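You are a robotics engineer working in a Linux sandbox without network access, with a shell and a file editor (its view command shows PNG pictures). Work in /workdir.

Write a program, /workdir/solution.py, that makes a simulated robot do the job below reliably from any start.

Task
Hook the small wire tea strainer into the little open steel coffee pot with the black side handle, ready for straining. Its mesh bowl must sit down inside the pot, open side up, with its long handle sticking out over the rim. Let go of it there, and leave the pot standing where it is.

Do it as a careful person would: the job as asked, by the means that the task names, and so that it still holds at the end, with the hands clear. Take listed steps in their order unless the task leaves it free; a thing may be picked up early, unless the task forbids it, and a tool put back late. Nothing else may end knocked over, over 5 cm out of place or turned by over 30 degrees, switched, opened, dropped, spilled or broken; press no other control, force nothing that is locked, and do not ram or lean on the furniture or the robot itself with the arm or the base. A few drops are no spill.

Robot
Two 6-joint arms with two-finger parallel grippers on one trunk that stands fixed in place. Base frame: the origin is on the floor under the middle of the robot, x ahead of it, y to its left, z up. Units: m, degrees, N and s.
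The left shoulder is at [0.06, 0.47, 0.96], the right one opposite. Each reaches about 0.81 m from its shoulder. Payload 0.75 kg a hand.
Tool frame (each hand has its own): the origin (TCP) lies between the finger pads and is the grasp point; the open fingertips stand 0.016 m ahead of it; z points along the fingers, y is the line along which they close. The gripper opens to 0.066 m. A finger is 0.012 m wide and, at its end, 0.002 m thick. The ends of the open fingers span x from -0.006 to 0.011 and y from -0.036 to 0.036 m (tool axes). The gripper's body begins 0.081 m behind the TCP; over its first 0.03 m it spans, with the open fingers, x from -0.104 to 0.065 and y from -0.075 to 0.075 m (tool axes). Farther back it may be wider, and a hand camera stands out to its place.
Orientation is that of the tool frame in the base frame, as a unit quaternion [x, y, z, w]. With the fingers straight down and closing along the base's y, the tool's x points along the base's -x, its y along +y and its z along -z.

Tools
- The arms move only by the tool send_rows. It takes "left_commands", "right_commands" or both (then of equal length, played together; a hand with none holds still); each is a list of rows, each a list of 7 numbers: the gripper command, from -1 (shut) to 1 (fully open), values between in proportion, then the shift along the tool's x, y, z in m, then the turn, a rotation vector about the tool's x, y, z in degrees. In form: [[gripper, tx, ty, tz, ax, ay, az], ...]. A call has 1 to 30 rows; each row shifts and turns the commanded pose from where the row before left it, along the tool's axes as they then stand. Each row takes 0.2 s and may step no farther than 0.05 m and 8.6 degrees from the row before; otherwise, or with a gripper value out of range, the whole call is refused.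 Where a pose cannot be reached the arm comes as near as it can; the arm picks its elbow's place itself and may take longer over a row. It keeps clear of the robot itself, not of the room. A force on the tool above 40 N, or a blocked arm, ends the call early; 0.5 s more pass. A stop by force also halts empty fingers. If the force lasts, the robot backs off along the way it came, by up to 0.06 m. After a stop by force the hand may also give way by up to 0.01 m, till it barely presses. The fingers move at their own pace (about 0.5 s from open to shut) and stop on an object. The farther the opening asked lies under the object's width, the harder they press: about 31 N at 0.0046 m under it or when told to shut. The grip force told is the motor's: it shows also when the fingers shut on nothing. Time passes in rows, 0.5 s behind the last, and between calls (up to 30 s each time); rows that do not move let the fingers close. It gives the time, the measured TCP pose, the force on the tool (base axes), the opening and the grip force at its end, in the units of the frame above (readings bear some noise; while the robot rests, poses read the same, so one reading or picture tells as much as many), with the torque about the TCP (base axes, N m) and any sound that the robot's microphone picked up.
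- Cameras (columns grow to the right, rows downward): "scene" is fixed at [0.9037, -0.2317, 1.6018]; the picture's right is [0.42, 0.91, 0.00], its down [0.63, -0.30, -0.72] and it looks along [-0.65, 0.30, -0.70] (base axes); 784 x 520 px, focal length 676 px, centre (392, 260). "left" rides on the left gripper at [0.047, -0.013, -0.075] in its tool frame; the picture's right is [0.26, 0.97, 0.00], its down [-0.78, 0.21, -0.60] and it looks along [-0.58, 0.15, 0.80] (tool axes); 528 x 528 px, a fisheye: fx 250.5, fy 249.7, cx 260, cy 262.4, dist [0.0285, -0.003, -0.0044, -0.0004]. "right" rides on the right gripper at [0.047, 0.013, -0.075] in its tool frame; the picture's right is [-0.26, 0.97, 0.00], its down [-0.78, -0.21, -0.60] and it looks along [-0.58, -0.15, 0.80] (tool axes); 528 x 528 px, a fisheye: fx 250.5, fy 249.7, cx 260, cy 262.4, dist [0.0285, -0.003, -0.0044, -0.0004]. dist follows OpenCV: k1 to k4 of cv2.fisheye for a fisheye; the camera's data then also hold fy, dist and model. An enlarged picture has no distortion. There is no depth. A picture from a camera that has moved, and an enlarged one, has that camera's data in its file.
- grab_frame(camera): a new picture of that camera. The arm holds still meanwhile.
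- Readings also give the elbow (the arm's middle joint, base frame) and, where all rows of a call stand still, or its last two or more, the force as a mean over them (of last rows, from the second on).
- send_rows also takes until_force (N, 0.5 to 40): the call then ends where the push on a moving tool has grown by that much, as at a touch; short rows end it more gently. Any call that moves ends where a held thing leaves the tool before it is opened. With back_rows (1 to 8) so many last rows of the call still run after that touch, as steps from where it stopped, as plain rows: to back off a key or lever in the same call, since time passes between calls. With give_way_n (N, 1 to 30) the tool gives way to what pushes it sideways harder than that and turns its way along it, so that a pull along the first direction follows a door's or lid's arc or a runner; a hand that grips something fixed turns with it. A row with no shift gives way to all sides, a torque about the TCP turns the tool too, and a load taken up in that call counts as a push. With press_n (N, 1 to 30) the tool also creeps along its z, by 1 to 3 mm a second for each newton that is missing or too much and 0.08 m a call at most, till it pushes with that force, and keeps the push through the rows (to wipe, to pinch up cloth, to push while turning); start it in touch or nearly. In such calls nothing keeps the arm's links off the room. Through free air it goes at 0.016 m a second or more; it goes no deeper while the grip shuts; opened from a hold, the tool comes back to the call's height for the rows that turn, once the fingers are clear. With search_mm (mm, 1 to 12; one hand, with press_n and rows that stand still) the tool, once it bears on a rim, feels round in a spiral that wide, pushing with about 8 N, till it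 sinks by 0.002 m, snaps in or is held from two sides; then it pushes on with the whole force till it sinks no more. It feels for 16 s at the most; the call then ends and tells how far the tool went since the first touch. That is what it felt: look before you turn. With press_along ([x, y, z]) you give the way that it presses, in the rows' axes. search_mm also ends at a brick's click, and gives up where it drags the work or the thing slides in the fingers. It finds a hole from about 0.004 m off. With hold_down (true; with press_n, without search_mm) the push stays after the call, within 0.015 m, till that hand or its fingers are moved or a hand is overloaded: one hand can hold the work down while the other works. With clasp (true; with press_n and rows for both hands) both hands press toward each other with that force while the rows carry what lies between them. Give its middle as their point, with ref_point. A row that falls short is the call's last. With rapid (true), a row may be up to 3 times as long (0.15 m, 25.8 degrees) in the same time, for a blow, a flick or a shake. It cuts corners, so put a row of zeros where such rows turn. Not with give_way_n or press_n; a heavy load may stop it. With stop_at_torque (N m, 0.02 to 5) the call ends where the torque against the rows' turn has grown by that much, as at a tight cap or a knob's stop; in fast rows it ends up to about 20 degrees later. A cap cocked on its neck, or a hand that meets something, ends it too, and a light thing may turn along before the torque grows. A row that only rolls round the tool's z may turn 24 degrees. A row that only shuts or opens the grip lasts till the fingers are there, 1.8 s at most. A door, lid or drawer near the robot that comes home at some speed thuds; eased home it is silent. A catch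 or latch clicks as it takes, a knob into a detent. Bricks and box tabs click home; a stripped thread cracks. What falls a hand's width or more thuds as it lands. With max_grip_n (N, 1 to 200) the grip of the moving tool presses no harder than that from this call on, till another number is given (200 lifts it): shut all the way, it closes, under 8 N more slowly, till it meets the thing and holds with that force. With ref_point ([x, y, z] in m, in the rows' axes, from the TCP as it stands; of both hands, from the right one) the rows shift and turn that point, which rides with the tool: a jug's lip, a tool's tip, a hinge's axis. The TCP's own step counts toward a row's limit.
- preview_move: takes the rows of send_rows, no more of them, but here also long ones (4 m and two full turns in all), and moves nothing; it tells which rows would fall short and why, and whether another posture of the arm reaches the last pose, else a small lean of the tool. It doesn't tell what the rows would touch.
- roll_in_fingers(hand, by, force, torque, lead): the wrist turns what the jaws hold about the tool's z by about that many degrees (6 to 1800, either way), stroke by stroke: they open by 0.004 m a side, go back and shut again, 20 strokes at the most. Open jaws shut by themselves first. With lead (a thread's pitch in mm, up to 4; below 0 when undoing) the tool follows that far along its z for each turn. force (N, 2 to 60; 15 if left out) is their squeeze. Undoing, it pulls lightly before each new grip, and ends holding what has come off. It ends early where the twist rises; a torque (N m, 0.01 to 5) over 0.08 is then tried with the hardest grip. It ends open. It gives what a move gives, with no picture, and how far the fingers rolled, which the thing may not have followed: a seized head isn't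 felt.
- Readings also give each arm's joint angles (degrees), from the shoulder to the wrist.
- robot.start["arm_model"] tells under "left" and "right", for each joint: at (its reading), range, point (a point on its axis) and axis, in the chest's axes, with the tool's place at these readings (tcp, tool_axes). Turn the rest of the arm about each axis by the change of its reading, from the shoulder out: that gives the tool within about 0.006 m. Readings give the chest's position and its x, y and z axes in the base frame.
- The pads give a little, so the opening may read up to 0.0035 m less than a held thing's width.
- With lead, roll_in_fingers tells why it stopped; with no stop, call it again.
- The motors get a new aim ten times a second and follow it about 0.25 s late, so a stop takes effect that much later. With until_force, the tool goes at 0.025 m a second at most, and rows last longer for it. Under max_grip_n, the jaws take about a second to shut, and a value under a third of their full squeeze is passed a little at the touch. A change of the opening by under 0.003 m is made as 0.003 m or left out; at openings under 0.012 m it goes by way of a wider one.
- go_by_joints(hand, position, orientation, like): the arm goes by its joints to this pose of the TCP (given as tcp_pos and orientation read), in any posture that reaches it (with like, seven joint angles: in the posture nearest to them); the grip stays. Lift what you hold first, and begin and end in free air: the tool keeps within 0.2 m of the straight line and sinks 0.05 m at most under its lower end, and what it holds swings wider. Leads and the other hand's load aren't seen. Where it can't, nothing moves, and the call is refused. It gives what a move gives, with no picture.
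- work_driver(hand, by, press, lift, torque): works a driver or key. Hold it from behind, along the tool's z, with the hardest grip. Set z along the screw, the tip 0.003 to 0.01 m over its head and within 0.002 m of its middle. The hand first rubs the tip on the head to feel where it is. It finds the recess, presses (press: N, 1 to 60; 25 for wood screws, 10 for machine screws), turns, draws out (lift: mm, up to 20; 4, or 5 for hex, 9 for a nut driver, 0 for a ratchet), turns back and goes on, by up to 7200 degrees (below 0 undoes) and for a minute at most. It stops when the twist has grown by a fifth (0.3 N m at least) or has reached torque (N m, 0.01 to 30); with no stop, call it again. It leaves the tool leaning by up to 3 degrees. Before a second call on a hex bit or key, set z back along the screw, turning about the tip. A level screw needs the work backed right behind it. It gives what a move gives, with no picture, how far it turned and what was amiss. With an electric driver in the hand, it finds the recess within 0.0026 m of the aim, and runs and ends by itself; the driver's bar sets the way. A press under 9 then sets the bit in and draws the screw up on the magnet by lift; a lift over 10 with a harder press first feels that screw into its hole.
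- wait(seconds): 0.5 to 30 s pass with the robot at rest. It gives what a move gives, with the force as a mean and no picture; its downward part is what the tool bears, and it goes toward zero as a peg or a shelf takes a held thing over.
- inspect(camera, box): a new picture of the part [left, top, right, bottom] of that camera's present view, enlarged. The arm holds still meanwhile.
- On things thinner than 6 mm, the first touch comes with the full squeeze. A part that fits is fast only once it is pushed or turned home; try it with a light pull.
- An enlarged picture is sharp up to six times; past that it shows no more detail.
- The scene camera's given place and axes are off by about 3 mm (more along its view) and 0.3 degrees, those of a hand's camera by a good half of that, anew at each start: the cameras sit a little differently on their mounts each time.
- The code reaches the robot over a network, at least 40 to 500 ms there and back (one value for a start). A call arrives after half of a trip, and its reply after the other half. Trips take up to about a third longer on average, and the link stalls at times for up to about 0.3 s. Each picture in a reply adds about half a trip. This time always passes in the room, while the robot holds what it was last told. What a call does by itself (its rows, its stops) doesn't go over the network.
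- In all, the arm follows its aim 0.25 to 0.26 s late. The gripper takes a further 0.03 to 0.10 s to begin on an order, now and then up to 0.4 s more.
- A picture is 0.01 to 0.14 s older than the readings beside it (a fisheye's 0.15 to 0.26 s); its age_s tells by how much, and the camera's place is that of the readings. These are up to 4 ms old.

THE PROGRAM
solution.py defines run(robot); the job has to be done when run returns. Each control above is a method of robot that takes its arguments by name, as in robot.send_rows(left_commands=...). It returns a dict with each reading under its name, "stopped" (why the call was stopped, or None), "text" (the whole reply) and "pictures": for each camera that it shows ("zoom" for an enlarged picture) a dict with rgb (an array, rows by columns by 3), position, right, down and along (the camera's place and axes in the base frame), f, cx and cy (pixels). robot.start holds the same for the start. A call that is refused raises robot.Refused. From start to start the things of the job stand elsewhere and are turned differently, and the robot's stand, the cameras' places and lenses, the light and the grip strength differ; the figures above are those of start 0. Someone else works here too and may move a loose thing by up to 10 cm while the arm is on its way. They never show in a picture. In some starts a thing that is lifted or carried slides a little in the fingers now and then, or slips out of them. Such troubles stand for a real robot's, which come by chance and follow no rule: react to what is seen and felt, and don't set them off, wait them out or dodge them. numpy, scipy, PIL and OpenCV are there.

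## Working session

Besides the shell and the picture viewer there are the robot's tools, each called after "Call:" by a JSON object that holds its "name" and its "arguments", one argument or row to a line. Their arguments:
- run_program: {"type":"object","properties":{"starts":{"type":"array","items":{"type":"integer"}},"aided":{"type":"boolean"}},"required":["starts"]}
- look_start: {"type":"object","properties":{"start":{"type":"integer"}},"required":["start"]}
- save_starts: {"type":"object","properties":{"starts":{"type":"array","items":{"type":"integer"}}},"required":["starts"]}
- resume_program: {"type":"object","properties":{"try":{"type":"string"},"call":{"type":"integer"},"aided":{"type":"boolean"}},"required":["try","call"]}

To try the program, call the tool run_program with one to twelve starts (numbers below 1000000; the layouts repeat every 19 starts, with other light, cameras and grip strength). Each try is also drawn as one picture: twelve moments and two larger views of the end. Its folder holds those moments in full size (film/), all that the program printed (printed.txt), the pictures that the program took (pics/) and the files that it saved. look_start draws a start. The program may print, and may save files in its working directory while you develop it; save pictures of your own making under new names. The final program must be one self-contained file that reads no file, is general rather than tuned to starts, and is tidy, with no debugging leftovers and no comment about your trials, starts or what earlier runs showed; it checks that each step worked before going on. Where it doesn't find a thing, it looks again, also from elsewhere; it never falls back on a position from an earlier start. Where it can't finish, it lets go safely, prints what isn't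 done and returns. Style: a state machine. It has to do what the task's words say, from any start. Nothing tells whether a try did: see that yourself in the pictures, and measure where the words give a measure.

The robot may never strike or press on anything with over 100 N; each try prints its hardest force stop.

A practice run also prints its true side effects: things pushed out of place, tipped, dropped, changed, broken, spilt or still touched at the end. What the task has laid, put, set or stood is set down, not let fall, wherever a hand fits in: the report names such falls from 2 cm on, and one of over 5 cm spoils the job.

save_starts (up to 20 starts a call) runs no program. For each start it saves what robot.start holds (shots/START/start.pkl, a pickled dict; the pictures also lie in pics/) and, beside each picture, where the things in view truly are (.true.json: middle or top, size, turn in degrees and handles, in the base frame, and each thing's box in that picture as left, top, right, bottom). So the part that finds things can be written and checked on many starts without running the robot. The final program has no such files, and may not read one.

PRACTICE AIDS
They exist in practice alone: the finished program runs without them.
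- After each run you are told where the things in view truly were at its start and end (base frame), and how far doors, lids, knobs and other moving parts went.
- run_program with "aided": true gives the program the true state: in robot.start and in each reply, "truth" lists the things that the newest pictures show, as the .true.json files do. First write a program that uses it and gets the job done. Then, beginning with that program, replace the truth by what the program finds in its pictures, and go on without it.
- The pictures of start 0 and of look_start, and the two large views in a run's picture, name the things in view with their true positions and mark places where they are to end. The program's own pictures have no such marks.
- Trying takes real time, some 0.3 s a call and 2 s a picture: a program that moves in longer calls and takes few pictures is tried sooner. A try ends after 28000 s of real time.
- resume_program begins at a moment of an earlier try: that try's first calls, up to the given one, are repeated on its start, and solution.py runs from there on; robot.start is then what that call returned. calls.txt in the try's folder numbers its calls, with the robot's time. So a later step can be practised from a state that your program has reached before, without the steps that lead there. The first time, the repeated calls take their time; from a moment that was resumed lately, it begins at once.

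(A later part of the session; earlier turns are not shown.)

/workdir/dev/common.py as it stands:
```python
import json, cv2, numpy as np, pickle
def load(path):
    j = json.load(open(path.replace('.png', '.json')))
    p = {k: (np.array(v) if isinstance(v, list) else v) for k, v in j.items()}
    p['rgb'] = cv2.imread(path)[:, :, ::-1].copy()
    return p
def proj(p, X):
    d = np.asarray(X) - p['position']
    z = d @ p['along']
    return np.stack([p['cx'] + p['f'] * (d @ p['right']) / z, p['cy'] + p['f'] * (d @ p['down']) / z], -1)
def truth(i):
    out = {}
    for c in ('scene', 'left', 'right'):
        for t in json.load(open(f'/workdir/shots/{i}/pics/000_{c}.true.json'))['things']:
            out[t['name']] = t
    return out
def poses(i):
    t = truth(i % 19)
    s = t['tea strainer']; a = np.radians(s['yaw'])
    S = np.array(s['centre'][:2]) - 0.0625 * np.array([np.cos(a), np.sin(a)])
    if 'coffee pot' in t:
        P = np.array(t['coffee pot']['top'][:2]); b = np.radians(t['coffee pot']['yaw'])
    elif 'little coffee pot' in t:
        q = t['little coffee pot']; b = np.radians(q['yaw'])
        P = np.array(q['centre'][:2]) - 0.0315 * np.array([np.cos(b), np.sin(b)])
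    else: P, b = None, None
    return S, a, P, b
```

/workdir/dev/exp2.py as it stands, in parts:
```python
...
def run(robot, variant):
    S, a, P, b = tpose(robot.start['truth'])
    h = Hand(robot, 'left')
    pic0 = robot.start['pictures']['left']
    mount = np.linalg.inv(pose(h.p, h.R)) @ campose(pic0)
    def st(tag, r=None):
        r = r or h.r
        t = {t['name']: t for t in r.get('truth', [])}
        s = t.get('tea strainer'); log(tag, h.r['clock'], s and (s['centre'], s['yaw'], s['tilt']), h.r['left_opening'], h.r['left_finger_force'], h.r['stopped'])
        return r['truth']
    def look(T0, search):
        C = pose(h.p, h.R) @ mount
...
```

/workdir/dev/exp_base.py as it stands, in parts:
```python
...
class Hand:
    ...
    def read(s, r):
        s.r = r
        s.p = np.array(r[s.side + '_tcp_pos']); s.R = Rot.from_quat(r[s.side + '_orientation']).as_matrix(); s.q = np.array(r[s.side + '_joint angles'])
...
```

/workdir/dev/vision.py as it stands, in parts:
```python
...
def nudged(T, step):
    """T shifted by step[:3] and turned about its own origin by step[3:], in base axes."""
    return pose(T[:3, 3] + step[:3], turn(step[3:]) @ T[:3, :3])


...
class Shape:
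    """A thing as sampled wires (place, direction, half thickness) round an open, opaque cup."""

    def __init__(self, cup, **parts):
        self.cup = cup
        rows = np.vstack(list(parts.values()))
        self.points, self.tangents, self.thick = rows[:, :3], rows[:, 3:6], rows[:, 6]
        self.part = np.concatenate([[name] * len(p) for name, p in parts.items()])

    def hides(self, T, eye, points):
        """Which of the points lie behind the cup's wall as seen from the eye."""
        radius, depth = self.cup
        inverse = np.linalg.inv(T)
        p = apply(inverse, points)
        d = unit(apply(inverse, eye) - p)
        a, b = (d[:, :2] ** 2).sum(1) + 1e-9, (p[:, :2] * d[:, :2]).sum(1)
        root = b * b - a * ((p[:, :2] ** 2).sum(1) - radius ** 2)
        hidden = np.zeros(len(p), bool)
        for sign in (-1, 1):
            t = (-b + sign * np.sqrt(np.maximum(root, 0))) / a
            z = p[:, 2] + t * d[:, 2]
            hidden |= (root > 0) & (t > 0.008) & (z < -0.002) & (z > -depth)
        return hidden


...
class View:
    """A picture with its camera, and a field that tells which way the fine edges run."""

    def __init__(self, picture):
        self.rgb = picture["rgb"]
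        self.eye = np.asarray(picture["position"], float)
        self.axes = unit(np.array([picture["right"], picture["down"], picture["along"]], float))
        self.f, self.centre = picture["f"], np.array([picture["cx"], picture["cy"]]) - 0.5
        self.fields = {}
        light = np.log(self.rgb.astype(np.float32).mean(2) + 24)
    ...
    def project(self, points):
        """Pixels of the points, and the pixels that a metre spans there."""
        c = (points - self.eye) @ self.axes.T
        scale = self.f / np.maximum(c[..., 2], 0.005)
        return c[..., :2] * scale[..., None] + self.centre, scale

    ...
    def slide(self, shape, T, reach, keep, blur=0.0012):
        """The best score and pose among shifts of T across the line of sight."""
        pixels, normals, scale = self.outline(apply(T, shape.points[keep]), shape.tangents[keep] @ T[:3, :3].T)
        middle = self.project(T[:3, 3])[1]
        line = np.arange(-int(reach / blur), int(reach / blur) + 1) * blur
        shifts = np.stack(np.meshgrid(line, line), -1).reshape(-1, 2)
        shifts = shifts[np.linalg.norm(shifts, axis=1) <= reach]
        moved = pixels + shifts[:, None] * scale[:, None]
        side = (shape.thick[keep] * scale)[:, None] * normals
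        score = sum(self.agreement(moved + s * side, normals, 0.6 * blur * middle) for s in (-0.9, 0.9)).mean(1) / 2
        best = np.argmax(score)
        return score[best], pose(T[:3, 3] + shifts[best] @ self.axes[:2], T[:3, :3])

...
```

```bash
cd /workdir/dev; cat > sol.py <<'E'
"""Hooks the wire tea strainer into the little coffee pot.

Both things are found by fitting wire models to the edges in enlarged pictures.  One hand takes the
strainer by its handle, guided by its own camera; the other hand stays aside and lends its camera, so that
strainer and pot are seen from several sides while the bowl is lowered in.  A strainer that lies badly for
this is first turned or brought nearer, held by its wall.

Lengths are metres, angles radians unless named otherwise, poses 4 x 4 matrices in the base frame.
"""
from collections import namedtuple
from itertools import product

import cv2
import numpy as np
from numpy.linalg import inv, norm
from scipy.ndimage import gaussian_filter1d
from scipy.optimize import least_squares
from scipy.spatial.transform import Rotation

X, Y, UP = np.eye(3)
DEGREE = np.pi / 180

COUNTER = 0.88
WORK_AREA = np.array([[0.32, -0.36], [0.76, 0.50]])

# Each thing's origin is the middle of its rim, with x along its handle and z out of its opening.
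BOWL_RADIUS, FOOT_RADIUS, BOWL_DEPTH, WIRE = 0.0362, 0.0322, 0.049, 0.0019
HANDLE_LENGTH = 0.158
POT_RADIUS, POT_HEIGHT = 0.0396, 0.0645
POT_GRIP, POT_GRIP_RADIUS = np.array([[0.059, 0.0, 0.011], [0.099, 0.0, 0.024]]), 0.015

UPPER_ARM, FOREARM, ELBOW_SET, HAND_LENGTH = np.hypot(0.3, 0.06), 0.3, np.arctan2(0.06, 0.3), 0.2
SLACK = 0.024  # Friction leaves the tool this much lower after a rise than after a descent.


# ---------------------------------------------------------------------------------------------- poses

def turn(vector):
    return Rotation.from_rotvec(vector).as_matrix()


def unit(v):
    return v / (norm(v, axis=-1, keepdims=True) + 1e-12)


def pose(position=(0, 0, 0), rotation=np.eye(3)):
    T = np.eye(4)
    T[:3, :3], T[:3, 3] = rotation, position
    return T


def apply(T, points):
    """The points in the frame of one pose, or of each of a stack of poses."""
    return points @ np.swapaxes(T[..., :3, :3], -1, -2) + T[..., None, :3, 3]


def raised(T, height):
    return pose(height * UP) @ T


def nudged(T, step):
    """T shifted by step[:3] and turned about its own origin by step[3:], in base axes."""
    return pose(T[:3, 3] + step[:3], turn(step[3:]) @ T[:3, :3])


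def difference(A, B):
    """The step that nudges A onto B."""
    return np.r_[B[:3, 3] - A[:3, 3], Rotation.from_matrix(B[:3, :3] @ A[:3, :3].T).as_rotvec()]


def spun(T, angles):
    """T turned about the vertical through its origin by each of the angles."""
    return np.array([nudged(T, np.r_[0, 0, 0, angle * UP]) for angle in angles])


def yaw_of(T):
    return np.arctan2(T[..., 1, 0], T[..., 0, 0])


def tilt_of(T):
    return np.arccos(np.clip(T[2, 2], -1, 1))


def apart(a, b):
    return np.abs((a - b + np.pi) % (2 * np.pi) - np.pi)


def pointing(yaw, lean):
    """Tool axes with level jaws, the wrist leaning over from the vertical towards the yaw."""
    return turn(yaw * UP) @ turn(lean * Y) @ np.diag([1.0, -1.0, -1.0])


def camera_pose(picture):
    axes = np.array([picture["right"], picture["down"], picture["along"]], float).T
    return pose(picture["position"], Rotation.from_matrix(axes).as_matrix())


# --------------------------------------------------------------------------------------------- shapes

def ring(radius, z, thick, count):
    a = np.linspace(0, 2 * np.pi, count, endpoint=False)
    return np.c_[radius * np.cos(a), radius * np.sin(a), z + 0 * a, -np.sin(a), np.cos(a), 0 * a, thick + 0 * a]


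def rod(start, end, thick, count):
    start, end = np.array(start, float), np.array(end, float)
    along = (np.arange(count)[:, None] + 0.5) / count
    return np.c_[start + along * (end - start), np.tile([*unit(end - start), thick], (count, 1))]


def half_width(along):
    """Half the distance between the handle's two wires."""
    return np.interp(along, [0.038, 0.145, HANDLE_LENGTH], [0.0119, 0.008, 0])


def wire_loop():
    return np.vstack([rod([a, side * half_width(a), 0], [b, side * half_width(b), 0], 0.0014, count)
                      for side in (-1, 1) for a, b, count in ((0.038, 0.145, 30), (0.145, HANDLE_LENGTH, 6))])


class Shape:
    """A thing as sampled wires (place, direction, half thickness) round an open, opaque cup."""

    def __init__(self, name, cup, rings, handle):
        self.name, self.cup = name, cup
        rows = np.vstack([rings, handle])
        self.points, self.tangents, self.thick = rows[:, :3], rows[:, 3:6], rows[:, 6]
        self.round = np.arange(len(rows)) < len(rings)

    def hides(self, eye, points):
        """Which of the points lie behind the cup's wall as seen from the eye, all in the thing's frame."""
        radius, depth = self.cup
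        d = unit(eye - points)
        a, b = (d[:, :2] ** 2).sum(1) + 1e-9, (points[:, :2] * d[:, :2]).sum(1)
        root = b * b - a * ((points[:, :2] ** 2).sum(1) - radius ** 2)
        t = (-b + np.array([[-1], [1]]) * np.sqrt(np.maximum(root, 0))) / a
        z = points[:, 2] + t * d[:, 2]
        return ((root > 0) & (t > 0.008) & (z < -0.002) & (z > -depth)).any(0)


class Fingers:
    """Two wedges that thicken outwards from their tips."""

    def __init__(self, opening):
        self.opening = opening

    def hides(self, eye, points):
        """Which of the points lie behind a finger as seen from the eye, all in the tool's frame."""
        t = (np.array([[-0.007], [0.0], [0.007]]) - eye[0]) / (points[:, 0] - eye[0] + 1e-9)
        hits = eye + t[..., None] * (points - eye)
        out, back = np.abs(hits[..., 1]) - self.opening / 2, 0.017 - hits[..., 2]
        return ((t > 0) & (t < 1) & (back > 0) & (back < 0.1) & (out > 0) & (out < 0.003 + 0.6 * back)).any(0)


STRAINER = Shape("strainer", (0.033, BOWL_DEPTH - 0.004),
                 np.vstack([ring(BOWL_RADIUS, 0, WIRE, 72), ring(FOOT_RADIUS, -BOWL_DEPTH, WIRE, 64)]), wire_loop())
POT = Shape("pot", (POT_RADIUS, POT_HEIGHT), ring(POT_RADIUS, 0, 0.0011, 96),
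            np.vstack([rod([0.042, 0, -0.003], [0.057, 0, 0.009], 0.004, 4), rod(*POT_GRIP, POT_GRIP_RADIUS, 12)]))

STANDING = {STRAINER: pose((COUNTER + BOWL_DEPTH + WIRE) * UP), POT: pose((COUNTER + POT_HEIGHT) * UP)}

# How far each of the six freedoms of a pose may be off.
ON_COUNTER = np.array([0.01, 0.01, 0.0005, 0.3 * DEGREE, 0.3 * DEGREE, 6 * DEGREE])
FREE = np.array([0.01] * 3 + [6 * DEGREE] * 3)
IN_GRIP = np.array([0.004] * 3 + [4 * DEGREE] * 3)
HAND_MOVED = np.array([0.01] * 3 + [4 * DEGREE] * 3)
HAND_STILL = np.array([0.001] * 3 + [0.2 * DEGREE] * 3)


# ------------------------------------------------------------------------------------------- pictures

class View:
    """A picture with its camera, and a field that tells which way the fine edges run."""

    def __init__(self, picture, correction=np.eye(4)):
        camera = correction @ camera_pose(picture)
        self.eye, self.axes = camera[:3, 3], camera[:3, :3].T
        self.f, self.centre = picture["f"], np.array([picture["cx"], picture["cy"]]) - 0.5
        self.rgb, self.blockers, self.fields = picture["rgb"], [], {}
        light = np.log(self.rgb.astype(np.float32).mean(2) + 24)
        detail = cv2.GaussianBlur(light, (0, 0), 0.9) - cv2.GaussianBlur(light, (0, 0), 2.0)
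        gx, gy = cv2.Scharr(detail, -1, 1, 0), cv2.Scharr(detail, -1, 0, 1)
        power = cv2.GaussianBlur(gx * gx + gy * gy, (0, 0), 1.0)
        self.edges = np.dstack([gx * gx - gy * gy, 2 * gx * gy]) / (power + np.median(power) + 1e-6)[..., None]

    def field(self, blur):
        blur = round(2 ** (round(2 * np.log2(max(blur, 0.7))) / 2), 2)
        if blur not in self.fields:
            self.fields[blur] = cv2.GaussianBlur(self.edges, (0, 0), blur) - cv2.blur(self.edges, (101, 101))
        return self.fields[blur]

    def project(self, points):
        """Pixels of the points, and the pixels that a metre spans there."""
        c = (points - self.eye) @ self.axes.T
        scale = self.f / np.maximum(c[..., 2], 0.005)
        return c[..., :2] * scale[..., None] + self.centre, scale

    def scale(self, T):
        return self.f / norm(T[:3, 3] - self.eye)

    def inside(self, points):
        pixels = self.project(points)[0]
        return ((pixels > 2) & (pixels < np.array(self.rgb.shape[1::-1]) - 3)).all(-1)

    def visible(self, shape, T):
        points = apply(T, shape.points)
        seen = self.inside(points)
        for blocker, U in [(shape, T)] + [other for other in self.blockers if other[0] is not shape]:
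            local = apply(inv(U), np.vstack([self.eye, points]))
            seen &= ~blocker.hides(local[0], local[1:])
        return seen

    def outline(self, shape, T, keep):
        """Pixels, normals in the picture and scales of the kept samples."""
        pixels, scale = self.project(apply(T, shape.points[keep]))
        run = unit(self.project(apply(T, shape.points[keep] + 1e-3 * shape.tangents[keep]))[0] - pixels)
        return pixels, run[..., ::-1] * [1, -1], scale

    def agreement(self, pixels, normals, thick, blur):
        """From -1 to 1: how well the edges run along both flanks of wires that are this many pixels thick."""
        total = 0
        for flank in (-0.9, 0.9):
            grid = (pixels + flank * thick[..., None] * normals).astype(np.float32)
            total = total + cv2.remap(self.field(blur), grid, None, cv2.INTER_LINEAR) / 2
        nx, ny = normals[..., 0], normals[..., 1]
        return total[..., 0] * (nx * nx - ny * ny) + total[..., 1] * 2 * nx * ny

    def scores(self, shape, poses, keep, blur):
        """The mean agreement of the kept samples for each of a stack of poses."""
        if keep.sum() < 4:
            return np.zeros(len(poses))
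        blur, out = blur * self.scale(poses[len(poses) // 2]), []
        for chunk in np.array_split(poses, len(poses) // 2000 + 1):
            pixels, normals, scale = self.outline(shape, chunk, keep)
            out.append(self.agreement(pixels, normals, shape.thick[keep] * scale, blur).mean(1))
        return np.concatenate(out)

    def quality(self, shape, T, part=True):
        """How well the part of the shape that shows lies on edges."""
        return float(self.scores(shape, T[None], self.visible(shape, T) & part, 0.0004)[0])

    def slide(self, shape, T, reach, step=0.0016):
        """The best score and pose among shifts of T across the line of sight."""
        keep = self.visible(shape, T)
        if keep.sum() < 12:
            return 0.0, T
        pixels, normals, scale = self.outline(shape, T, keep)
        line = np.arange(-int(reach / step), int(reach / step) + 1) * step
        shifts = np.stack(np.meshgrid(line, line), -1).reshape(-1, 2)
        shifts = shifts[norm(shifts, axis=1) <= reach]
        score = self.agreement(pixels + shifts[:, None] * scale[:, None], normals, shape.thick[keep] * scale,
                               0.6 * step * self.scale(T)).mean(1)
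        shift, ray = shifts[np.argmax(score)] @ self.axes[:2], unit(T[:3, 3] - self.eye)
        return score.max(), pose(shift) @ T

    def refine(self, shape, T, spread, part=True):
        """Pull the shape onto the edges; spread tells how far each of the six freedoms may go."""
        total, stiff = np.zeros(6), np.diag(1 / spread ** 2)
        for width in (0.003, 0.002, 0.0012, 0.0008, 0.0006):
            keep = self.visible(shape, T) & part
            if keep.sum() < 12:
                break
            points = apply(T, shape.points[keep])
            pixels, normals, scale = self.outline(shape, T, keep)
            flat, rays = normals @ self.axes[:2], (points - self.eye) * (scale / self.f)[:, None]
            across = flat - (rays * flat).sum(1)[:, None] * self.axes[2]
            J = np.hstack([across, np.cross(points - T[:3, 3], across)])
            offsets = np.linspace(-3.5, 3.5, 43) * width
            fit = self.agreement(pixels[:, None] + (offsets * scale[:, None])[..., None] * normals[:, None], normals[:, None],
                                 (shape.thick[keep] * scale)[:, None], 0.3 * width * np.median(scale))
            liking = np.exp(6 * gaussian_filter1d(fit, 1.2, axis=0))
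            step = np.zeros(6)
            for _ in range(12):
                window = np.exp(-0.5 * ((offsets - (J @ step)[:, None]) / width) ** 2)
                share = window * liking / (window * (liking + 4)).sum(1, keepdims=True).clip(1e-9)
                weight = share.sum(1) / (3 * width) ** 2
                aim = (share @ offsets) / share.sum(1).clip(1e-9)
                step = np.linalg.solve(J.T @ (weight[:, None] * J) + stiff, J.T @ (weight * aim) - stiff @ total)
            T, total = nudged(T, step), total + step
        return T

    def locate(self, shape, guess, reach):
        """The best quality and pose of a thing that is expected within reach of the guess."""
        swings = [np.r_[0, 0, 0, swing] for swing in product((0, -4 * DEGREE, 4 * DEGREE), repeat=3)]
        if reach > 0.03:
            guess = max((self.slide(shape, nudged(guess, swing), reach, 0.0022) for swing in swings[::4]), key=first)[1]
        slid = sorted((self.slide(shape, nudged(guess, swing), min(reach, 0.015)) for swing in swings), key=first)
        fits = [self.refine(shape, T, FREE) for _, T in slid[-2:]]
        return max(((self.quality(shape, T), T) for T in fits), key=first)

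    def hunt(self, shape, rest, count, step=0.0025):
        """The places on the counter where the shape's rings fit best, if it lies there as in the rest pose."""
        grid = np.stack(np.meshgrid(*(np.arange(low, high, step) for low, high in WORK_AREA.T), [rest[2, 3]]), -1)
        places = grid[self.inside(grid)]
        if not len(places):
            return []
        poses = np.tile(rest, (len(places), 1, 1))
        poses[:, :3, 3] = places
        local_eye = apply(inv(pose(places.mean(0), rest[:3, :3])), self.eye)[0]
        keep = shape.round & ~shape.hides(local_eye, shape.points) & (np.arange(len(shape.points)) % 2 == 0)
        score, best = self.scores(shape, poses, keep, 0.5 * step), []
        for _ in range(count):
            best.append(poses[np.argmax(score)])
            score[norm(places - best[-1][:3, 3], axis=1) < 0.02] = -1
        return best

    def complete(self, shape, T, spread):
        """From a pose that fits the rings, find the handle: the poorer of both parts' qualities, and the pose."""
        T = self.refine(shape, T, spread, shape.round)
        turned = spun(T, np.arange(0, 360, 1.0) * DEGREE)
        T = self.refine(shape, turned[np.argmax(self.scores(shape, turned, ~shape.round, 0.001))], spread)
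        return min(self.quality(shape, T, shape.round), self.quality(shape, T, ~shape.round)), T


def first(pair):
    return pair[0]


# ----------------------------------------------------------------------------------------------- arms

class Stopped(Exception):
    """A move ended before its end."""


class Arm:
    """One arm.  Its tool is commanded to `aim`, read at `read`, and truly stands at `read @ bias`."""

    def __init__(self, robot, side):
        self.robot, self.side, self.sign = robot, side, 1 if side == "left" else -1
        self.shoulder = np.array([0.06, 0.47 * self.sign, 0.96])
        self.take(robot.start)
        self.aim, self.bias, self.lag, self.grip = self.read, np.eye(4), -0.005 * UP, 1.0
        self.mount = inv(self.read) @ camera_pose(robot.start["pictures"][side])
        self.watch_pose = pose([0.36, 0.35 * self.sign, 1.15], pointing(130 * DEGREE * self.sign, 60 * DEGREE))

    @property
    def tool(self):
        return self.read @ self.bias

    def take(self, reply):
        rotation = Rotation.from_quat(reply[f"{self.side}_orientation"]).as_matrix()
        self.read, self.opening = pose(reply[f"{self.side}_tcp_pos"], rotation), reply[f"{self.side}_opening"]
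        self.doubt = HAND_MOVED
        if reply["stopped"]:
            self.aim = self.read
            raise Stopped(reply["stopped"])

    def joints(self, tools):
        """For one true tool pose or a stack: the wrist's distance from the shoulder, and the joint angles."""
        T = tools @ inv(self.bias)
        wrist = T[..., :3, 3] - HAND_LENGTH * T[..., :3, 2] - self.shoulder
        span = norm(wrist, axis=-1)
        bend = np.arccos(np.clip((span ** 2 - UPPER_ARM ** 2 - FOREARM ** 2) / (2 * UPPER_ARM * FOREARM), -1, 1))
        waist = np.arctan2(wrist[..., 1], wrist[..., 0])
        upper = (np.arccos(wrist[..., 2] / span)
                 - np.arctan2(FOREARM * np.sin(bend), UPPER_ARM + FOREARM * np.cos(bend)))
        forearm = Rotation.from_euler("ZY", np.stack([waist, upper + bend], -1).reshape(-1, 2)).as_matrix()
        M = np.swapaxes(forearm, -1, -2).reshape(T[..., :3, :3].shape) @ T[..., :3, :3]
        angles = [-self.sign * waist, upper - ELBOW_SET, 0 * span, bend + ELBOW_SET,
                  -self.sign * np.arctan2(M[..., 1, 2], M[..., 0, 2]), np.arccos(np.clip(M[..., 2, 2], -1, 1)),
                  -self.sign * np.arctan2(M[..., 2, 1], -M[..., 2, 0])]
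        return span, np.degrees(angles)

    def strain(self, tools):
        """0 for a pose with room to spare, 1 near a limit of the arm, infinite beyond."""
        span, q = self.joints(tools)
        near = np.array([(span - 0.52) / 0.08, (0.3 - span) / 0.08, (q[1] - 58) / 10, (np.abs(q[4]) - 70) / 60,
                         (35 - q[5]) / 25, (q[5] - 108) / 16, (np.abs(q[6]) - 110) / 55]).clip(0)
        return np.where(near.max(0) > 1, np.inf, (near ** 3).sum(0))

    def send(self, aims):
        rows = []
        for aim in aims:
            rows.append([self.grip, *(inv(self.aim) @ aim)[:3, 3],
                         *Rotation.from_matrix(self.aim[:3, :3].T @ aim[:3, :3]).as_rotvec(degrees=True)])
            self.aim = aim
        for k in range(0, len(rows), 30):
            self.take(self.robot.send_rows(**{f"{self.side}_commands": np.array(rows[k:k + 30]).tolist()}))

    def steer(self, aims, pace):
        """Lead the command along straight lines through the aims, by at most `pace` a row."""
        rows = []
        for start, end in zip([self.aim] + aims, aims):
            step = difference(start, end)
            count = int(max(norm(step[:3]), 0.2 * norm(step[3:])) / pace) + 1
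            rows += [nudged(start, step * (k + 1) / count) for k in range(count)]
        self.send(rows)

    def command_for(self, tool):
        return pose(self.lag) @ tool @ inv(self.bias)

    def glide(self, tools, pace=0.015):
        """Pass through the poses, never lower than they are."""
        self.steer([raised(self.command_for(tool), SLACK) for tool in tools], pace)

    def rise(self, height):
        self.steer([raised(self.aim, height + SLACK)], 0.012)

    def lower_to(self, tool):
        """Come down onto the pose, so that the joints' friction always acts the same way."""
        aim = self.command_for(tool)
        step = difference(self.aim, aim)
        direct = step[2] < -0.001 and norm(step[:2]) < 0.0015 - 0.1 * step[2] and norm(step[3:]) < 1.5 * DEGREE
        if not direct:
            top = max(self.aim[2, 3], aim[2, 3] + SLACK + 0.012)
            self.steer([raised(self.aim, top - self.aim[2, 3]), raised(aim, top - aim[2, 3])], 0.012)
        self.steer([aim], 0.007)
        self.lag = np.clip(self.aim[:3, 3] - self.read[:3, 3], -0.015, 0.015)

    def travel(self, tool):
        """A long move through free air."""
        aim = tool @ inv(self.bias)
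        try:
            reply = self.robot.go_by_joints(hand=self.side, position=aim[:3, 3].tolist(), like=self.joints(tool)[1].tolist(),
                                            orientation=Rotation.from_matrix(aim[:3, :3]).as_quat().tolist())
        except self.robot.Refused:
            return self.steer([aim], 0.02)
        self.aim = aim
        self.take(reply)

    def set_grip(self, grip):
        self.grip = grip
        self.send([self.aim] * 5)


# ----------------------------------------------------------------------------------------------- eyes

Sighting = namedtuple("Sighting", "arm shape pose eye quality")


class Eyes:
    """Keeps track of where the things are.  A camera is named by its arm, the fixed one by None."""

    def __init__(self, robot, arms):
        self.robot, self.arms = robot, arms
        self.where = {STRAINER: None, POT: None}
        self.standing = True
        self.holder, self.held = None, None

    def view(self, arm, points, margin):
        """An enlarged picture of the points and a margin round them; None if they are out of sight."""
        whole = self.robot.start["pictures"][arm.side if arm else "scene"]
        c = apply(inv(arm.tool @ arm.mount if arm else camera_pose(whole)), points)
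        off_axis = np.arctan2(norm(c[:, :2], axis=1), c[:, 2]).clip(0, 1.4)
        pixels = unit(c[:, :2]) * (off_axis if arm else np.tan(off_axis))[:, None] * whole["f"] + [whole["cx"], whole["cy"]]
        size = np.array(whole["rgb"].shape[1::-1])
        if ((pixels < 0) | (pixels > size)).any(1).mean() > 0.8:
            return None
        pad = margin * whole["f"] / np.median(norm(c, axis=1))
        low, high = np.maximum(pixels.min(0) - pad, 0), np.minimum(pixels.max(0) + pad, size)
        half = size / 2 * np.clip(((high - low) / size).max(), 1 / 6, 0.7)
        middle = np.clip((low + high) / 2, half, size - half)
        box = [int(edge) for edge in (*(middle - half), *(middle + half))]
        picture = self.robot.inspect(camera=arm.side if arm else "scene", box=box)["pictures"]["zoom"]
        if arm:
            arm.read = camera_pose(picture) @ inv(arm.mount)
        view = View(picture, arm.tool @ inv(arm.read) if arm else np.eye(4))
        view.blockers = [(Fingers(each.opening), each.tool) for each in self.arms]
        return view

    def sight(self, arm, shapes, reach):
        """Look for things near their expected places in one picture of one camera."""
        parts = [apply(self.where[shape], shape.points[shape.points[:, 0] < 0.13]) for shape in shapes]
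        view = self.view(arm, np.vstack(parts), 0.6 * reach + 0.005)
        if view is None:
            return []
        view.blockers += [(shape, T) for shape, T in self.where.items() if T is not None]
        sightings = []
        for shape in shapes:
            quality, T = view.locate(shape, self.where[shape], reach)
            if quality > 0.3 and view.visible(shape, T).sum() > 40:
                sightings.append(Sighting(arm, shape, T, view.eye, quality))
        return sightings

    def measure(self, shapes, cameras):
        """Look at the things with the cameras and bring all into agreement; returns what was seen."""
        if self.holder:
            self.where[STRAINER] = self.holder.tool @ self.held
        near = norm(self.where[STRAINER][:2, 3] - self.where[POT][:2, 3]) < 0.12
        sightings = []
        for arm in cameras:
            unsure = arm is not None and arm is not self.holder and arm.doubt is HAND_MOVED
            for group in [shapes] if near else [[shape] for shape in shapes]:
                sightings += self.sight(arm, group, 0.09 if unsure else 0.031)
        self.fuse(sightings)
        return sightings

    def fuse(self, sightings):
        """Move the things and the hands so that they fit the sightings best."""
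        before = {**self.where, **{arm: arm.tool for arm in self.arms}}
        spread = {POT: ON_COUNTER, STRAINER: ON_COUNTER if self.standing else FREE, **{arm: arm.doubt for arm in self.arms}}

        def placed(steps):
            return {key: nudged(T, step) for (key, T), step in zip(before.items(), steps.reshape(-1, 6))}

        def misfits(steps):
            now = placed(steps)
            expected = {**before, STRAINER: now[self.holder] @ self.held} if self.holder else before
            out = [difference(expected[key], now[key]) / (IN_GRIP if self.holder and key is STRAINER else spread[key])
                   for key in now]
            for seen in sightings:
                T = now[seen.arm] @ inv(before[seen.arm]) @ seen.pose if seen.arm else seen.pose
                error, ray = difference(now[seen.shape], T), seen.pose[:3, 3] - seen.eye
                depth = error[:3] @ unit(ray)
                out += [(error[:3] - depth * unit(ray)) / 0.0006, [depth / (0.012 * norm(ray))],
                        error[3:] / (np.array([1.5, 1.5, 5 if seen.shape is POT else 1.5]) * DEGREE)]
            return np.concatenate(out)

        after = placed(least_squares(misfits, np.zeros(6 * len(before)), loss="soft_l1", f_scale=2, x_scale=0.01).x)
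        self.where = {shape: after[shape] for shape in self.where}
        for arm in self.arms:
            arm.bias = inv(arm.read) @ after[arm]
            if len({seen.shape for seen in sightings if seen.arm is arm}) == 2:
                arm.doubt = HAND_STILL
        if self.holder:
            self.held = inv(self.holder.tool) @ self.where[STRAINER]

    def recognise(self, arm, shape, view):
        """The thing's pose if it stands in the view, checked in a second picture aimed at it."""
        rings = [view.refine(shape, T, ON_COUNTER, shape.round) for T in view.hunt(shape, STANDING[shape], 3)]
        for T in rings:
            if view.quality(shape, T, shape.round) > 0.3:
                close = self.view(arm, T[None, :3, 3], shape.points[:, 0].max()) or view
                quality, T = close.complete(shape, T, ON_COUNTER)
                if quality > 0.25:
                    return T
        return None

    def search(self, shape):
        """Look for a thing where the whole picture hints at it, then all over the counter."""
        whole = View(self.robot.grab_frame(camera="scene")["pictures"]["scene"])
        hints = [T[:3, 3] for T in whole.hunt(shape, STANDING[shape], 3)]
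        tiles = [np.array([x, y, COUNTER]) for x in (0.44, 0.64) for y in np.arange(-0.26, 0.5, 0.17)]
        for place in hints + tiles:
            view = self.view(None, place[None], 0.13)
            T = self.recognise(None, shape, view) if view else None
            if T is not None:
                return T
        return None


# ------------------------------------------------------------------------------------------- planning

Grasp = namedtuple("Grasp", "tool width cost")  # The tool's pose in the strainer's frame.
Plan = namedtuple("Plan", "arm grasp spot")  # No spot: the strainer goes straight into the pot.


def handle_grasps():
    return [Grasp(pose([along, 0, -0.001], pointing(0, lean * DEGREE)), 2 * half_width(along) + 0.0015,
                  ((along - 0.1) / 0.05) ** 2 + ((lean - 36) / 30) ** 2)
            for along in (0.09, 0.1, 0.11, 0.12, 0.13) for lean in (18, 24, 30, 36, 42, 47)]


def wall_grasps():
    return [Grasp(pose(turn(azimuth * UP) @ [BOWL_RADIUS, 0, -0.002], pointing(azimuth + side * np.pi / 2, lean * DEGREE)),
                  0.004, 0.3 + ((lean - 25) / 40) ** 2)
            for azimuth in np.arange(60, 301, 15) * DEGREE for side in (-1, 1) for lean in (15, 25, 35, 45)]


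HANDLE_GRASPS, WALL_GRASPS = handle_grasps(), wall_grasps()
FINGER_POINTS = [[x, side * y, z] for x in (-0.008, 0.011) for side in (-1, 1)
                 for y, z in ((0.01, 0.016), (0.036, 0.016), (0.055, -0.02), (0.07, -0.05))]
HAND_POINTS = np.array(FINGER_POINTS + [[x, y, -0.081] for x in np.linspace(-0.104, 0.065, 5) for y in np.linspace(-0.075, 0.075, 5)])
STRAINER_POINTS = STRAINER.points[::6]
POT_TOPS = [(np.zeros(3), POT_RADIUS)] + [(place + POT_GRIP_RADIUS * UP, POT_GRIP_RADIUS) for place in np.linspace(*POT_GRIP, 3)]
ROUND = np.arange(0, 360, 10) * DEGREE
HOVER = 0.02  # The gap under the strainer's foot when it is brought over a place.


def headroom(pot, points, margin=0.018):
    """How far the points, along the last axis but one, stay above the counter and the pot."""
    floor = COUNTER
    for top, radius in POT_TOPS:
        top = apply(pot, top)[0]
        floor = np.maximum(floor, np.where(norm(points[..., :2] - top[:2], axis=-1) < radius + margin, top[2], 0))
    return (points[..., 2] - floor).min(-1)


def effort(arm, tools, pot, lift):
    """The cost of tool poses that have to be reached from, or left for, a place that much higher."""
    cost = arm.strain(tools) + arm.strain(raised(tools, lift + SLACK)) + 0.0
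    return np.where(headroom(pot, apply(tools, HAND_POINTS)) > 0.012, cost, np.inf)


def seats(pot):
    """The strainer's poses in the pot, its handle well away from the pot's."""
    return spun(pot, np.arange(50, 311, 5) * DEGREE)


def spots(strainer, pot):
    """Free standing poses on the stretch of counter between the strainer and the pot."""
    way = pot[:2, 3] - strainer[:2, 3]
    poses = np.concatenate([spun(pose([*(strainer[:2, 3] + gone * unit(way)), 0]) @ STANDING[STRAINER], ROUND)
                            for gone in np.arange(0, max(norm(way) - 0.1, 0.01), 0.04)])
    return poses[headroom(pot, apply(poses, STRAINER_POINTS), 0.025) > -0.001]


def swing(from_yaw, to_yaw):
    """The cost of turning the held strainer."""
    angle = apart(from_yaw, to_yaw)
    return np.where(angle < 140 * DEGREE, 0.1 * angle ** 2, np.inf)


def make_plan(arms, strainer, pot):
    """The cheapest next carry: into the pot, or to a spot from where that can be done."""
    ends, middles = seats(pot), spots(strainer, pot)
    starts = np.concatenate([strainer[None], middles])
    finish = np.full((len(starts), len(arms), len(HANDLE_GRASPS)), np.inf)
    turning = swing(yaw_of(starts)[:, None], yaw_of(ends))
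    for (a, arm), (g, grasp) in product(enumerate(arms), enumerate(HANDLE_GRASPS)):
        put = effort(arm, ends @ grasp.tool, pot, BOWL_DEPTH + HOVER)
        finish[:, a, g] = grasp.cost + effort(arm, starts @ grasp.tool, pot, 0.06) + (turning + put).min(1)
    a, g = np.unravel_index(np.argmin(finish[0]), finish[0].shape)
    options = [(finish[0, a, g], Plan(arms[a], HANDLE_GRASPS[g], None))]
    onward = 1.5 + finish[1:].min((1, 2)) + swing(yaw_of(strainer), yaw_of(middles)) + 2 * norm(middles[:, :2, 3] - strainer[:2, 3], axis=1)
    for arm, grasp in product(arms, HANDLE_GRASPS + WALL_GRASPS):
        pick = grasp.cost + effort(arm, strainer @ grasp.tool, pot, 0.06)
        if np.isfinite(pick) and len(middles):
            cost = pick + effort(arm, middles @ grasp.tool, pot, 0.04) + onward
            options.append((cost.min(), Plan(arm, grasp, middles[np.argmin(cost)])))
    cost, plan = min(options, key=first)
    return plan if np.isfinite(cost) else None


def route(start, goal, hold, pot):
    """Tool poses that carry the strainer from over the start to over the goal, clear of the pot."""
    step = difference(start, goal)
    stations = np.array([nudged(start, share * step) for share in np.linspace(0, 1, 9)])
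    points = apply(stations, np.vstack([STRAINER_POINTS, apply(hold, HAND_POINTS)]))
    floors = np.pad(stations[:, 2, 3] - headroom(pot, points, 0.03), 1, "edge")
    floors = np.max([floors[:-2], floors[1:-1], floors[2:]], 0)
    return [raised(T, floor + HOVER - T[2, 3]) @ hold for T, floor in zip(stations, floors)]


# -------------------------------------------------------------------------------------- state machine

class Job:
    """Each state is a method that does one step, checks it, and returns the next state."""

    def __init__(self, robot):
        self.arms = [Arm(robot, "left"), Arm(robot, "right")]
        self.eyes = Eyes(robot, self.arms)
        self.plan, self.arm, self.goal = None, None, None
        self.tries, self.trouble = 0, None

    @property
    def strainer(self):
        return self.eyes.where[STRAINER]

    @property
    def pot(self):
        return self.eyes.where[POT]

    @property
    def watchers(self):
        return [None] + [arm for arm in self.arms if arm is not self.arm]

    def run(self):
        state = self.park
        while state:
            try:
                state = state()
            except Stopped as stop:
                state = self.failed(f"a move was stopped ({stop})", self.release)

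    def failed(self, trouble, state):
        self.trouble = trouble
        print(f"Trouble: {trouble}.")
        return state

    def park(self):
        for arm in self.arms:
            if norm(difference(arm.aim, arm.watch_pose)[:3]) > 0.05:
                arm.travel(arm.watch_pose)
        self.arm = None
        return self.survey

    def survey(self):
        eyes = self.eyes
        for shape in (POT, STRAINER):
            seen = eyes.sight(None, [shape], 0.02) if eyes.where[shape] is not None else []
            if not seen:
                eyes.where[shape] = eyes.search(shape)
                eyes.standing |= shape is STRAINER
            if eyes.where[shape] is None:
                return self.failed(f"the {shape.name} was not found", self.give_up)
        eyes.measure([POT, STRAINER], self.watchers)
        return self.finish if self.seated() else self.choose

    def seated(self):
        offset = self.strainer[:3, 3] - self.pot[:3, 3]
        return norm(offset[:2]) < 0.008 and abs(offset[2]) < 0.01 and tilt_of(self.strainer) < 15 * DEGREE

    def choose(self):
        self.tries += 1
        if self.tries > 8:
            return self.give_up
        self.plan = make_plan(self.arms, self.strainer, self.pot)
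        if self.plan is None:
            return self.failed("no grasp brings the strainer to the pot", self.give_up)
        self.arm = self.plan.arm
        return self.approach

    def approach(self):
        self.arm.travel(raised(self.strainer @ self.plan.grasp.tool, 0.1))
        before = dict(self.eyes.where)
        seen = self.eyes.measure([POT, STRAINER], [None])
        if len(seen) < 2 or any(norm(difference(T, self.eyes.where[shape])[:2]) > 0.015 for shape, T in before.items()):
            return self.failed("something has been moved", self.retreat)
        return self.align

    def align(self):
        """Come down round the grasp in stages, each checked and corrected by the hand's own camera."""
        arm, goal = self.arm, self.strainer @ self.plan.grasp.tool
        stages = [(0.045, 0.04, 15 * DEGREE), (0.022, 0.006, 3 * DEGREE), (0.0, 0.004, 2.5 * DEGREE)]
        stage = 0
        for _ in range(9):
            height, shift, angle = stages[stage]
            arm.lower_to(raised(goal, height))
            seen = self.eyes.sight(arm, [STRAINER], 0.04 if stage == 0 else 0.012)
            if not seen:
                return self.failed("the hand's camera does not see the strainer", self.retreat)
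            arm.bias = inv(arm.read) @ self.strainer @ inv(seen[0].pose) @ arm.tool
            error = difference(arm.tool, raised(goal, height))
            if norm(error[:3]) < shift and norm(error[3:]) < angle:
                stage += 1
                if stage == len(stages):
                    return self.grip
        return self.failed("the hand does not come into line", self.retreat)

    def grip(self):
        self.arm.set_grip(-1.0)
        if abs(self.arm.opening - self.plan.grasp.width) > 0.0035:
            return self.failed("the fingers did not get hold", self.release)
        self.eyes.holder, self.eyes.held = self.arm, inv(self.arm.tool) @ self.strainer
        self.eyes.standing = False
        return self.lift

    def lift(self):
        self.arm.rise(HOVER)
        if not self.eyes.measure([STRAINER], self.watchers + [self.arm]):
            return self.failed("the strainer did not come along", self.release)
        return self.carry

    def carry(self):
        hold = inv(self.eyes.held)
        if self.plan.spot is None:
            ends = seats(self.pot)
            cost = effort(self.arm, ends @ hold, self.pot, BOWL_DEPTH + HOVER) + swing(yaw_of(self.strainer), yaw_of(ends))
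            self.goal = ends[np.argmin(cost)]
        else:
            self.goal = self.plan.spot
        self.arm.glide(route(self.strainer, self.goal, hold, self.pot))
        return self.insert if self.plan.spot is None else self.set_down

    def insert(self):
        """Lower the bowl in stages, each checked against the pot's rim from several sides."""
        stages = [(BOWL_DEPTH + HOVER, 0.006), (BOWL_DEPTH + 0.008, 0.002), (0.03, 0.004), (0.006, 0.005)]
        stage = 0
        self.eyes.measure([POT, STRAINER], self.watchers + [self.arm])
        for _ in range(12):
            height, tolerance = stages[stage]
            goal = pose(self.pot[:3, 3] + height * UP, self.goal[:3, :3])
            self.arm.lower_to(goal @ inv(self.eyes.held))
            self.eyes.measure([POT, STRAINER], self.watchers + [self.arm])
            foot = apply(self.strainer, -BOWL_DEPTH * UP)[0]
            if norm(foot[:2] - self.pot[:2, 3]) < tolerance and tilt_of(self.strainer) < 5 * DEGREE:
                stage += 1
                if stage == len(stages):
                    return self.release
        return self.failed("the bowl does not come into line with the pot", self.release)

    def set_down(self):
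        for height in (0.018, 0.003):
            self.arm.lower_to(raised(self.goal, height) @ inv(self.eyes.held))
            self.eyes.measure([STRAINER], self.watchers + [self.arm])
        self.eyes.standing = True
        return self.release

    def release(self):
        self.eyes.holder = None
        self.arm.set_grip(1.0)
        return self.retreat

    def retreat(self):
        self.arm.rise(max(COUNTER + 0.17 - self.arm.tool[2, 3], 0))
        return self.park

    def finish(self):
        print("Done: the strainer sits in the pot.")

    def give_up(self):
        print(f"Not done: the strainer is not in the pot, because {self.trouble}.")


def run(robot):
    Job(robot).run()
E
cat > dbg.py <<'E'
"""Development wrapper: logs states, sightings and fusions next to the truth."""
import sys, time, traceback, pickle
import numpy as np, cv2
import sol
from sol import *
np.set_printoptions(suppress=True, linewidth=200)
LOG = open('log.txt', 'w')
def log(*a): print(*a, file=LOG, flush=True)
def fmt(T): return 'None' if T is None else f"{(T[:3,3]*1e3).round(1)} yaw {np.degrees(yaw_of(T)):.1f} tilt {np.degrees(tilt_of(T)):.1f}"
class Spy:
    def __init__(s, robot): s.r, s.n, s.truth, s.clock = robot, 0, robot.start.get('truth'), 0
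    def __getattr__(s, name):
        f = getattr(s.r, name)
        if name in ('start', 'Refused'): return f
        def call(**k):
            try: out = f(**k)
            except s.r.Refused as e: log('   REFUSED', name, e); raise
            s.n += 1; s.truth = out.get('truth', s.truth); s.clock = out.get('clock', s.clock)
            if out.get('stopped'): log('   STOP', out['text'])
            return out
        return call
    def true(s):
        t = {t['name']: t for t in s.truth or []}
        a, b = t.get('tea strainer'), t.get('little coffee pot')
        return f"| true S {a and (a['centre'], a['yaw'], a['tilt'])} P {b and (b['centre'], b['tilt'])}" if s.truth else ''
def overlay(view, items, text):
    im = view.rgb[:, :, ::-1].copy()
    for k, (shape, T) in enumerate(items):
        keep = view.visible(shape, T)
        if not keep.any(): continue
        px, n, sc = view.outline(shape, T, keep)
        for p, nn, s, r in zip(px, n, sc, shape.thick[keep]):
            for sg in (-1, 1):
                q = p + sg * r * s * nn
                if np.abs(q).max() < 3000: cv2.circle(im, (int(round(q[0] * 16)), int(round(q[1] * 16))), 14, (0, 0, 255) if shape is STRAINER else (0, 255, 0), -1, cv2.LINE_AA, 4)
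    cv2.putText(im, text, (110 if im.shape[1] == 784 else 5, 20), 0, 0.55, (0, 255, 255), 2)
    return im
def wrap(cls, name, after, before=None):
    f = getattr(cls, name)
    def g(self, *a, **k):
        if before: before(self, *a)
        out = f(self, *a, **k); after(self, out, *a); return out
    g.__name__ = name
    setattr(cls, name, g)
def run(robot):
    spy = Spy(robot)
    def viewed(e, v, arm, *a):
        if v is not None: v.tag, v.n, v.items, v.text = (arm.side if arm else 'scene'), spy.n, [], ''
    wrap(Eyes, 'view', viewed)
    def fitted(v, out, shape, guess, x):
        q, T = out
        d = difference(guess, T)
        log(f"      #{v.n} {v.tag:5s} {shape.name:8s} q {q:.2f} ring {v.quality(shape, T, shape.round):.2f} hdl {v.quality(shape, T, ~shape.round):.2f} n {v.visible(shape, T).sum():3d} {v.scale(T)/1e3:.1f}px/mm d {(d[:3]*1e3).round(1)} {np.degrees(d[3:]).round(1)}")
        v.items.append((shape, T)); v.text += f' {shape.name} {q:.2f}'
        cv2.imwrite(f'fit{v.n:03d}.jpg', overlay(v, v.items, v.tag + v.text))
        pickle.dump(dict(eye=v.eye, axes=v.axes, guess=guess, T=T, x=x, shape=shape.name, q=q, blockers=[(getattr(b, 'name', None) or b.opening, U) for b, U in v.blockers]), open(f'fit{v.n:03d}_{shape.name}.pkl', 'wb'))
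    wrap(View, 'locate', fitted); wrap(View, 'complete', fitted)
    def fused(e, out, *a):
        S, P = e.where[STRAINER], e.where[POT]
        foot = apply(S, -BOWL_DEPTH * UP)[0] - P[:3, 3]
        log('    fused S', fmt(S), 'mid', (apply(S, np.array([.0615, 0, -.0245]))[0] * 1e3).round(0), 'P', fmt(P), 'foot', (foot * 1e3).round(1), spy.true())
        log('       bias', *[f"{a.side} {(difference(a.read, a.tool)[:3]*1e3).round(0)} {np.degrees(difference(a.read, a.tool)[3:]).round(1)}" for a in e.arms])
    wrap(Eyes, 'fuse', fused)
    def moved(a, out, tool):
        d = difference(tool, a.tool)
        log(f'   {a.side} t={spy.clock} at {(a.tool[:3,3]*1e3).round(0)} miss {(d[:3]*1e3).round(1)} {np.degrees(d[3:]).round(1)} lag {((a.aim-a.read)[:3,3]*1e3).round(1)} span {a.joints(a.tool)[0]:.3f} open {a.opening}')
    wrap(Arm, 'lower_to', moved); wrap(Arm, 'travel', moved)
    for name, f in list(vars(Job).items()):
        if callable(f) and not name.startswith('_') and name not in ('run', 'seated', 'failed') and f.__code__.co_argcount == 1:
            wrap(Job, name, lambda j, out: None, lambda j, name=name: log(f'{name.upper()} call {spy.n} t={spy.clock} open {j.arm and j.arm.opening}', spy.true()))
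    wrap(Job, 'failed', lambda j, out, t, s: log('!!! TROUBLE', t))
    def planned(j, out):
        if j.plan: G = j.plan.grasp.tool; log('  plan', j.plan.arm.side, (G[:3, 3] * 1e3).round(0), 'z', G[:3, 2].round(2), 'spot', fmt(j.plan.spot))
    wrap(Job, 'choose', planned)
    try: Job(spy).run()
    except Exception: log(traceback.format_exc()); print(traceback.format_exc()[-600:])
    log('END', spy.n, spy.clock, spy.true())
E
cat > ../solution.py <<'E'
import sys
sys.path.insert(0, '/workdir/dev')
from dbg import run
E
cat > t4.py <<'E'
from common import *
from sol import *
import time
class R:
    start = pickle.load(open('../shots/0/start.pkl', 'rb'))
arms = [Arm(R, 'left'), Arm(R, 'right')]
print(arms[0].joints(arms[0].read), arms[1].joints(arms[1].read), arms[1].joints(arms[1].watch_pose))
for i in range(19):
    S, a, P, b = poses(i)
    if P is None: P, b = np.array([0.52, -0.17]), -2.0
    S = pose([*S, 0], turn(a * UP)) @ STANDING[STRAINER]; P = pose([*P, 0], turn(b * UP)) @ STANDING[POT]
    t = time.time(); line = f'{i:2d} yaw {np.degrees(a):5.0f}'
    for k in range(3):
        p = make_plan(arms, S, P)
        if p is None: line += ' NONE'; break
        G = p.grasp.tool
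        line += f" | {p.arm.side} {(G[:2,3]*1e3).round(0)} lean {np.degrees(np.arccos(-G[2,2])):.0f} span {p.arm.joints(S@G)[0]:.3f}"
        if p.spot is None:
            e = seats(P); c = effort(p.arm, e @ G, P, 0.069) + swing(yaw_of(S), yaw_of(e)); E = e[np.argmin(c)]
            line += f" -> pot yaw {np.degrees(yaw_of(E)):.0f} span {p.arm.joints(E@G)[0]:.3f} {p.arm.joints(raised(E@G,0.093))[0]:.3f}"; break
        S = p.spot; line += f" -> {S[:2,3].round(2)} {np.degrees(yaw_of(S)):.0f}"
    print(line, round(time.time() - t, 1))
E
python3 t4.py
```

```text
(np.float64(0.5676279060146765), array([ 5.96052886e+01,  1.23314594e+01,  0.00000000e+00,  5.22797599e+01,
       -3.80491056e-02,  1.15900097e+02,  5.95888214e+01])) (np.float64(0.5618339587108134), array([ 59.40412499,  10.15939603,   0.        ,  55.30453997,
         0.13292777, 115.00701142,  59.34523084])) (np.float64(0.3462017945948875), array([ -3.84583855, -32.55677278,   0.        , 121.62962803,
        53.99132778,  59.81704271, -69.05873874]))
 0 yaw   155 | left [110.   0.] lean 36 span 0.436 -> pot yaw 136 span 0.521 0.554 0.1
 1 yaw    95 | left [100.   0.] lean 36 span 0.390 -> pot yaw 93 span 0.448 0.486 0.2
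 2 yaw   154 | left [130.   0.] lean 47 span 0.399 -> pot yaw 155 span 0.558 0.585 0.2
 3 yaw   141 | left [100.   0.] lean 36 span 0.476 -> pot yaw 140 span 0.445 0.484 0.2
 4 yaw    28 | left [18. 31.] lean 25 span 0.380 -> [0.43 0.23] 70 | left [100.   0.] lean 36 span 0.465 -> pot yaw 112 span 0.503 0.538 0.7
 5 yaw    88 | left [100.   0.] lean 36 span 0.520 -> pot yaw 94 span 0.490 0.525 0.2
 6 yaw    20 | left [18. 31.] lean 25 span 0.446 -> [0.45 0.14] 70 | left [100.   0.] lean 36 span 0.500 -> pot yaw 93 span 0.494 0.529 0.4
 7 yaw    86 | left [100.   0.] lean 42 span 0.487 -> pot yaw 116 span 0.509 0.541 0.5
 8 yaw   161 | left [130.   0.] lean 36 span 0.323 -> pot yaw 125 span 0.560 0.591 0.5
 9 yaw    76 | left [-26.  26.] lean 45 span 0.525 -> [0.61 0.11] 110 | left [100.   0.] lean 36 span 0.516 -> pot yaw 128 span 0.501 0.535 0.3
10 yaw  -167 | left [100.   0.] lean 42 span 0.401 -> pot yaw 126 span 0.503 0.535 0.3
11 yaw   147 | left [130.   0.] lean 36 span 0.341 -> pot yaw 137 span 0.550 0.582 0.3
12 yaw   136 | left [100.   0.] lean 36 span 0.376 -> pot yaw 151 span 0.412 0.453 0.2
13 yaw  -100 | left [-35.  -9.] lean 35 span 0.499 -> [0.58 0.11] -130 | right [110.   0.] lean 47 span 0.533 -> pot yaw -122 span 0.359 0.400 0.5
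14 yaw   109 | left [110.   0.] lean 47 span 0.450 -> pot yaw 164 span 0.544 0.571 0.2
15 yaw   115 | left [100.   0.] lean 36 span 0.511 -> pot yaw 110 span 0.500 0.534 0.2
16 yaw    79 | left [110.   0.] lean 42 span 0.501 -> pot yaw 125 span 0.516 0.547 0.2
17 yaw  -146 | left [110.   0.] lean 47 span 0.545 -> pot yaw 146 span 0.523 0.551 0.2
18 yaw   108 | left [100.   0.] lean 36 span 0.512 -> pot yaw 125 span 0.501 0.535 0.2
```

Call:
{"name": "run_program", "arguments": {
  "starts": [0,9],
  "aided": true
}}

```text
start 0: the program ran to its end; ended at 85 s after 74 calls; force stops 0; side effects: none; picture: runs/008_start0/film.png
truly, at the start (base frame, m): tea strainer middle [0.515, 0.118, 0.906], turned 155.0 degrees; coffee pot top [0.481, -0.117, 0.884], turned 86.0 degrees; little coffee pot middle [0.483, -0.086, 0.931], turned 86.0 degrees
truly, at the end (base frame, m): tea strainer middle [0.434, -0.075, 0.923], turned 137.0 degrees; coffee pot top [0.481, -0.117, 0.884], turned 86.0 degrees; little coffee pot middle [0.483, -0.086, 0.931], turned 86.0 degrees
truly, parts that move: nutcracker lever turns from -50 (shut) to 18 (open) degrees: -49.9 at the start, -49.9 to -49.9 on the way, -49.9 at the end; cutlery drawer slides from 0 (shut) to 350 (open) mm: 0 at the start, 0 to 0 on the way, 0 at the end; spoon drawer slides from 0 (shut) to 350 (open) mm: 0 at the start, 0 to 0 on the way, 0 at the end
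Done: the strainer sits in the pot.

start 9: the program ran to its end; ended at 160 s after 139 calls; force stops 0; side effects: none; picture: runs/008_start9/film.png
truly, at the start (base frame, m): tea strainer middle [0.625, 0.174, 0.906], turned 76.0 degrees; little coffee pot middle [0.498, -0.055, 0.931], turned -162.0 degrees
truly, at the end (base frame, m): tea strainer middle [0.487, 0.005, 0.924], turned 130.0 degrees; coffee pot top [0.527, -0.043, 0.884], turned -160.0 degrees; little coffee pot middle [0.498, -0.054, 0.931], turned -160.0 degrees
truly, parts that move: nutcracker lever turns from -50 (shut) to 18 (open) degrees: -49.9 at the start, -49.9 to -49.9 on the way, -49.9 at the end; cutlery drawer slides from 0 (shut) to 350 (open) mm: 0 at the start, 0 to 0 on the way, 0 at the end; scale needle turns from 0 (shut) to 360 (open) degrees: -0 at the start, -0 to -0 on the way, -0 at the end; spoon drawer slides from 0 (shut) to 350 (open) mm: 0 at the start, 0 to 0 on the way, 0 at the end
Done: the strainer sits in the pot.
```

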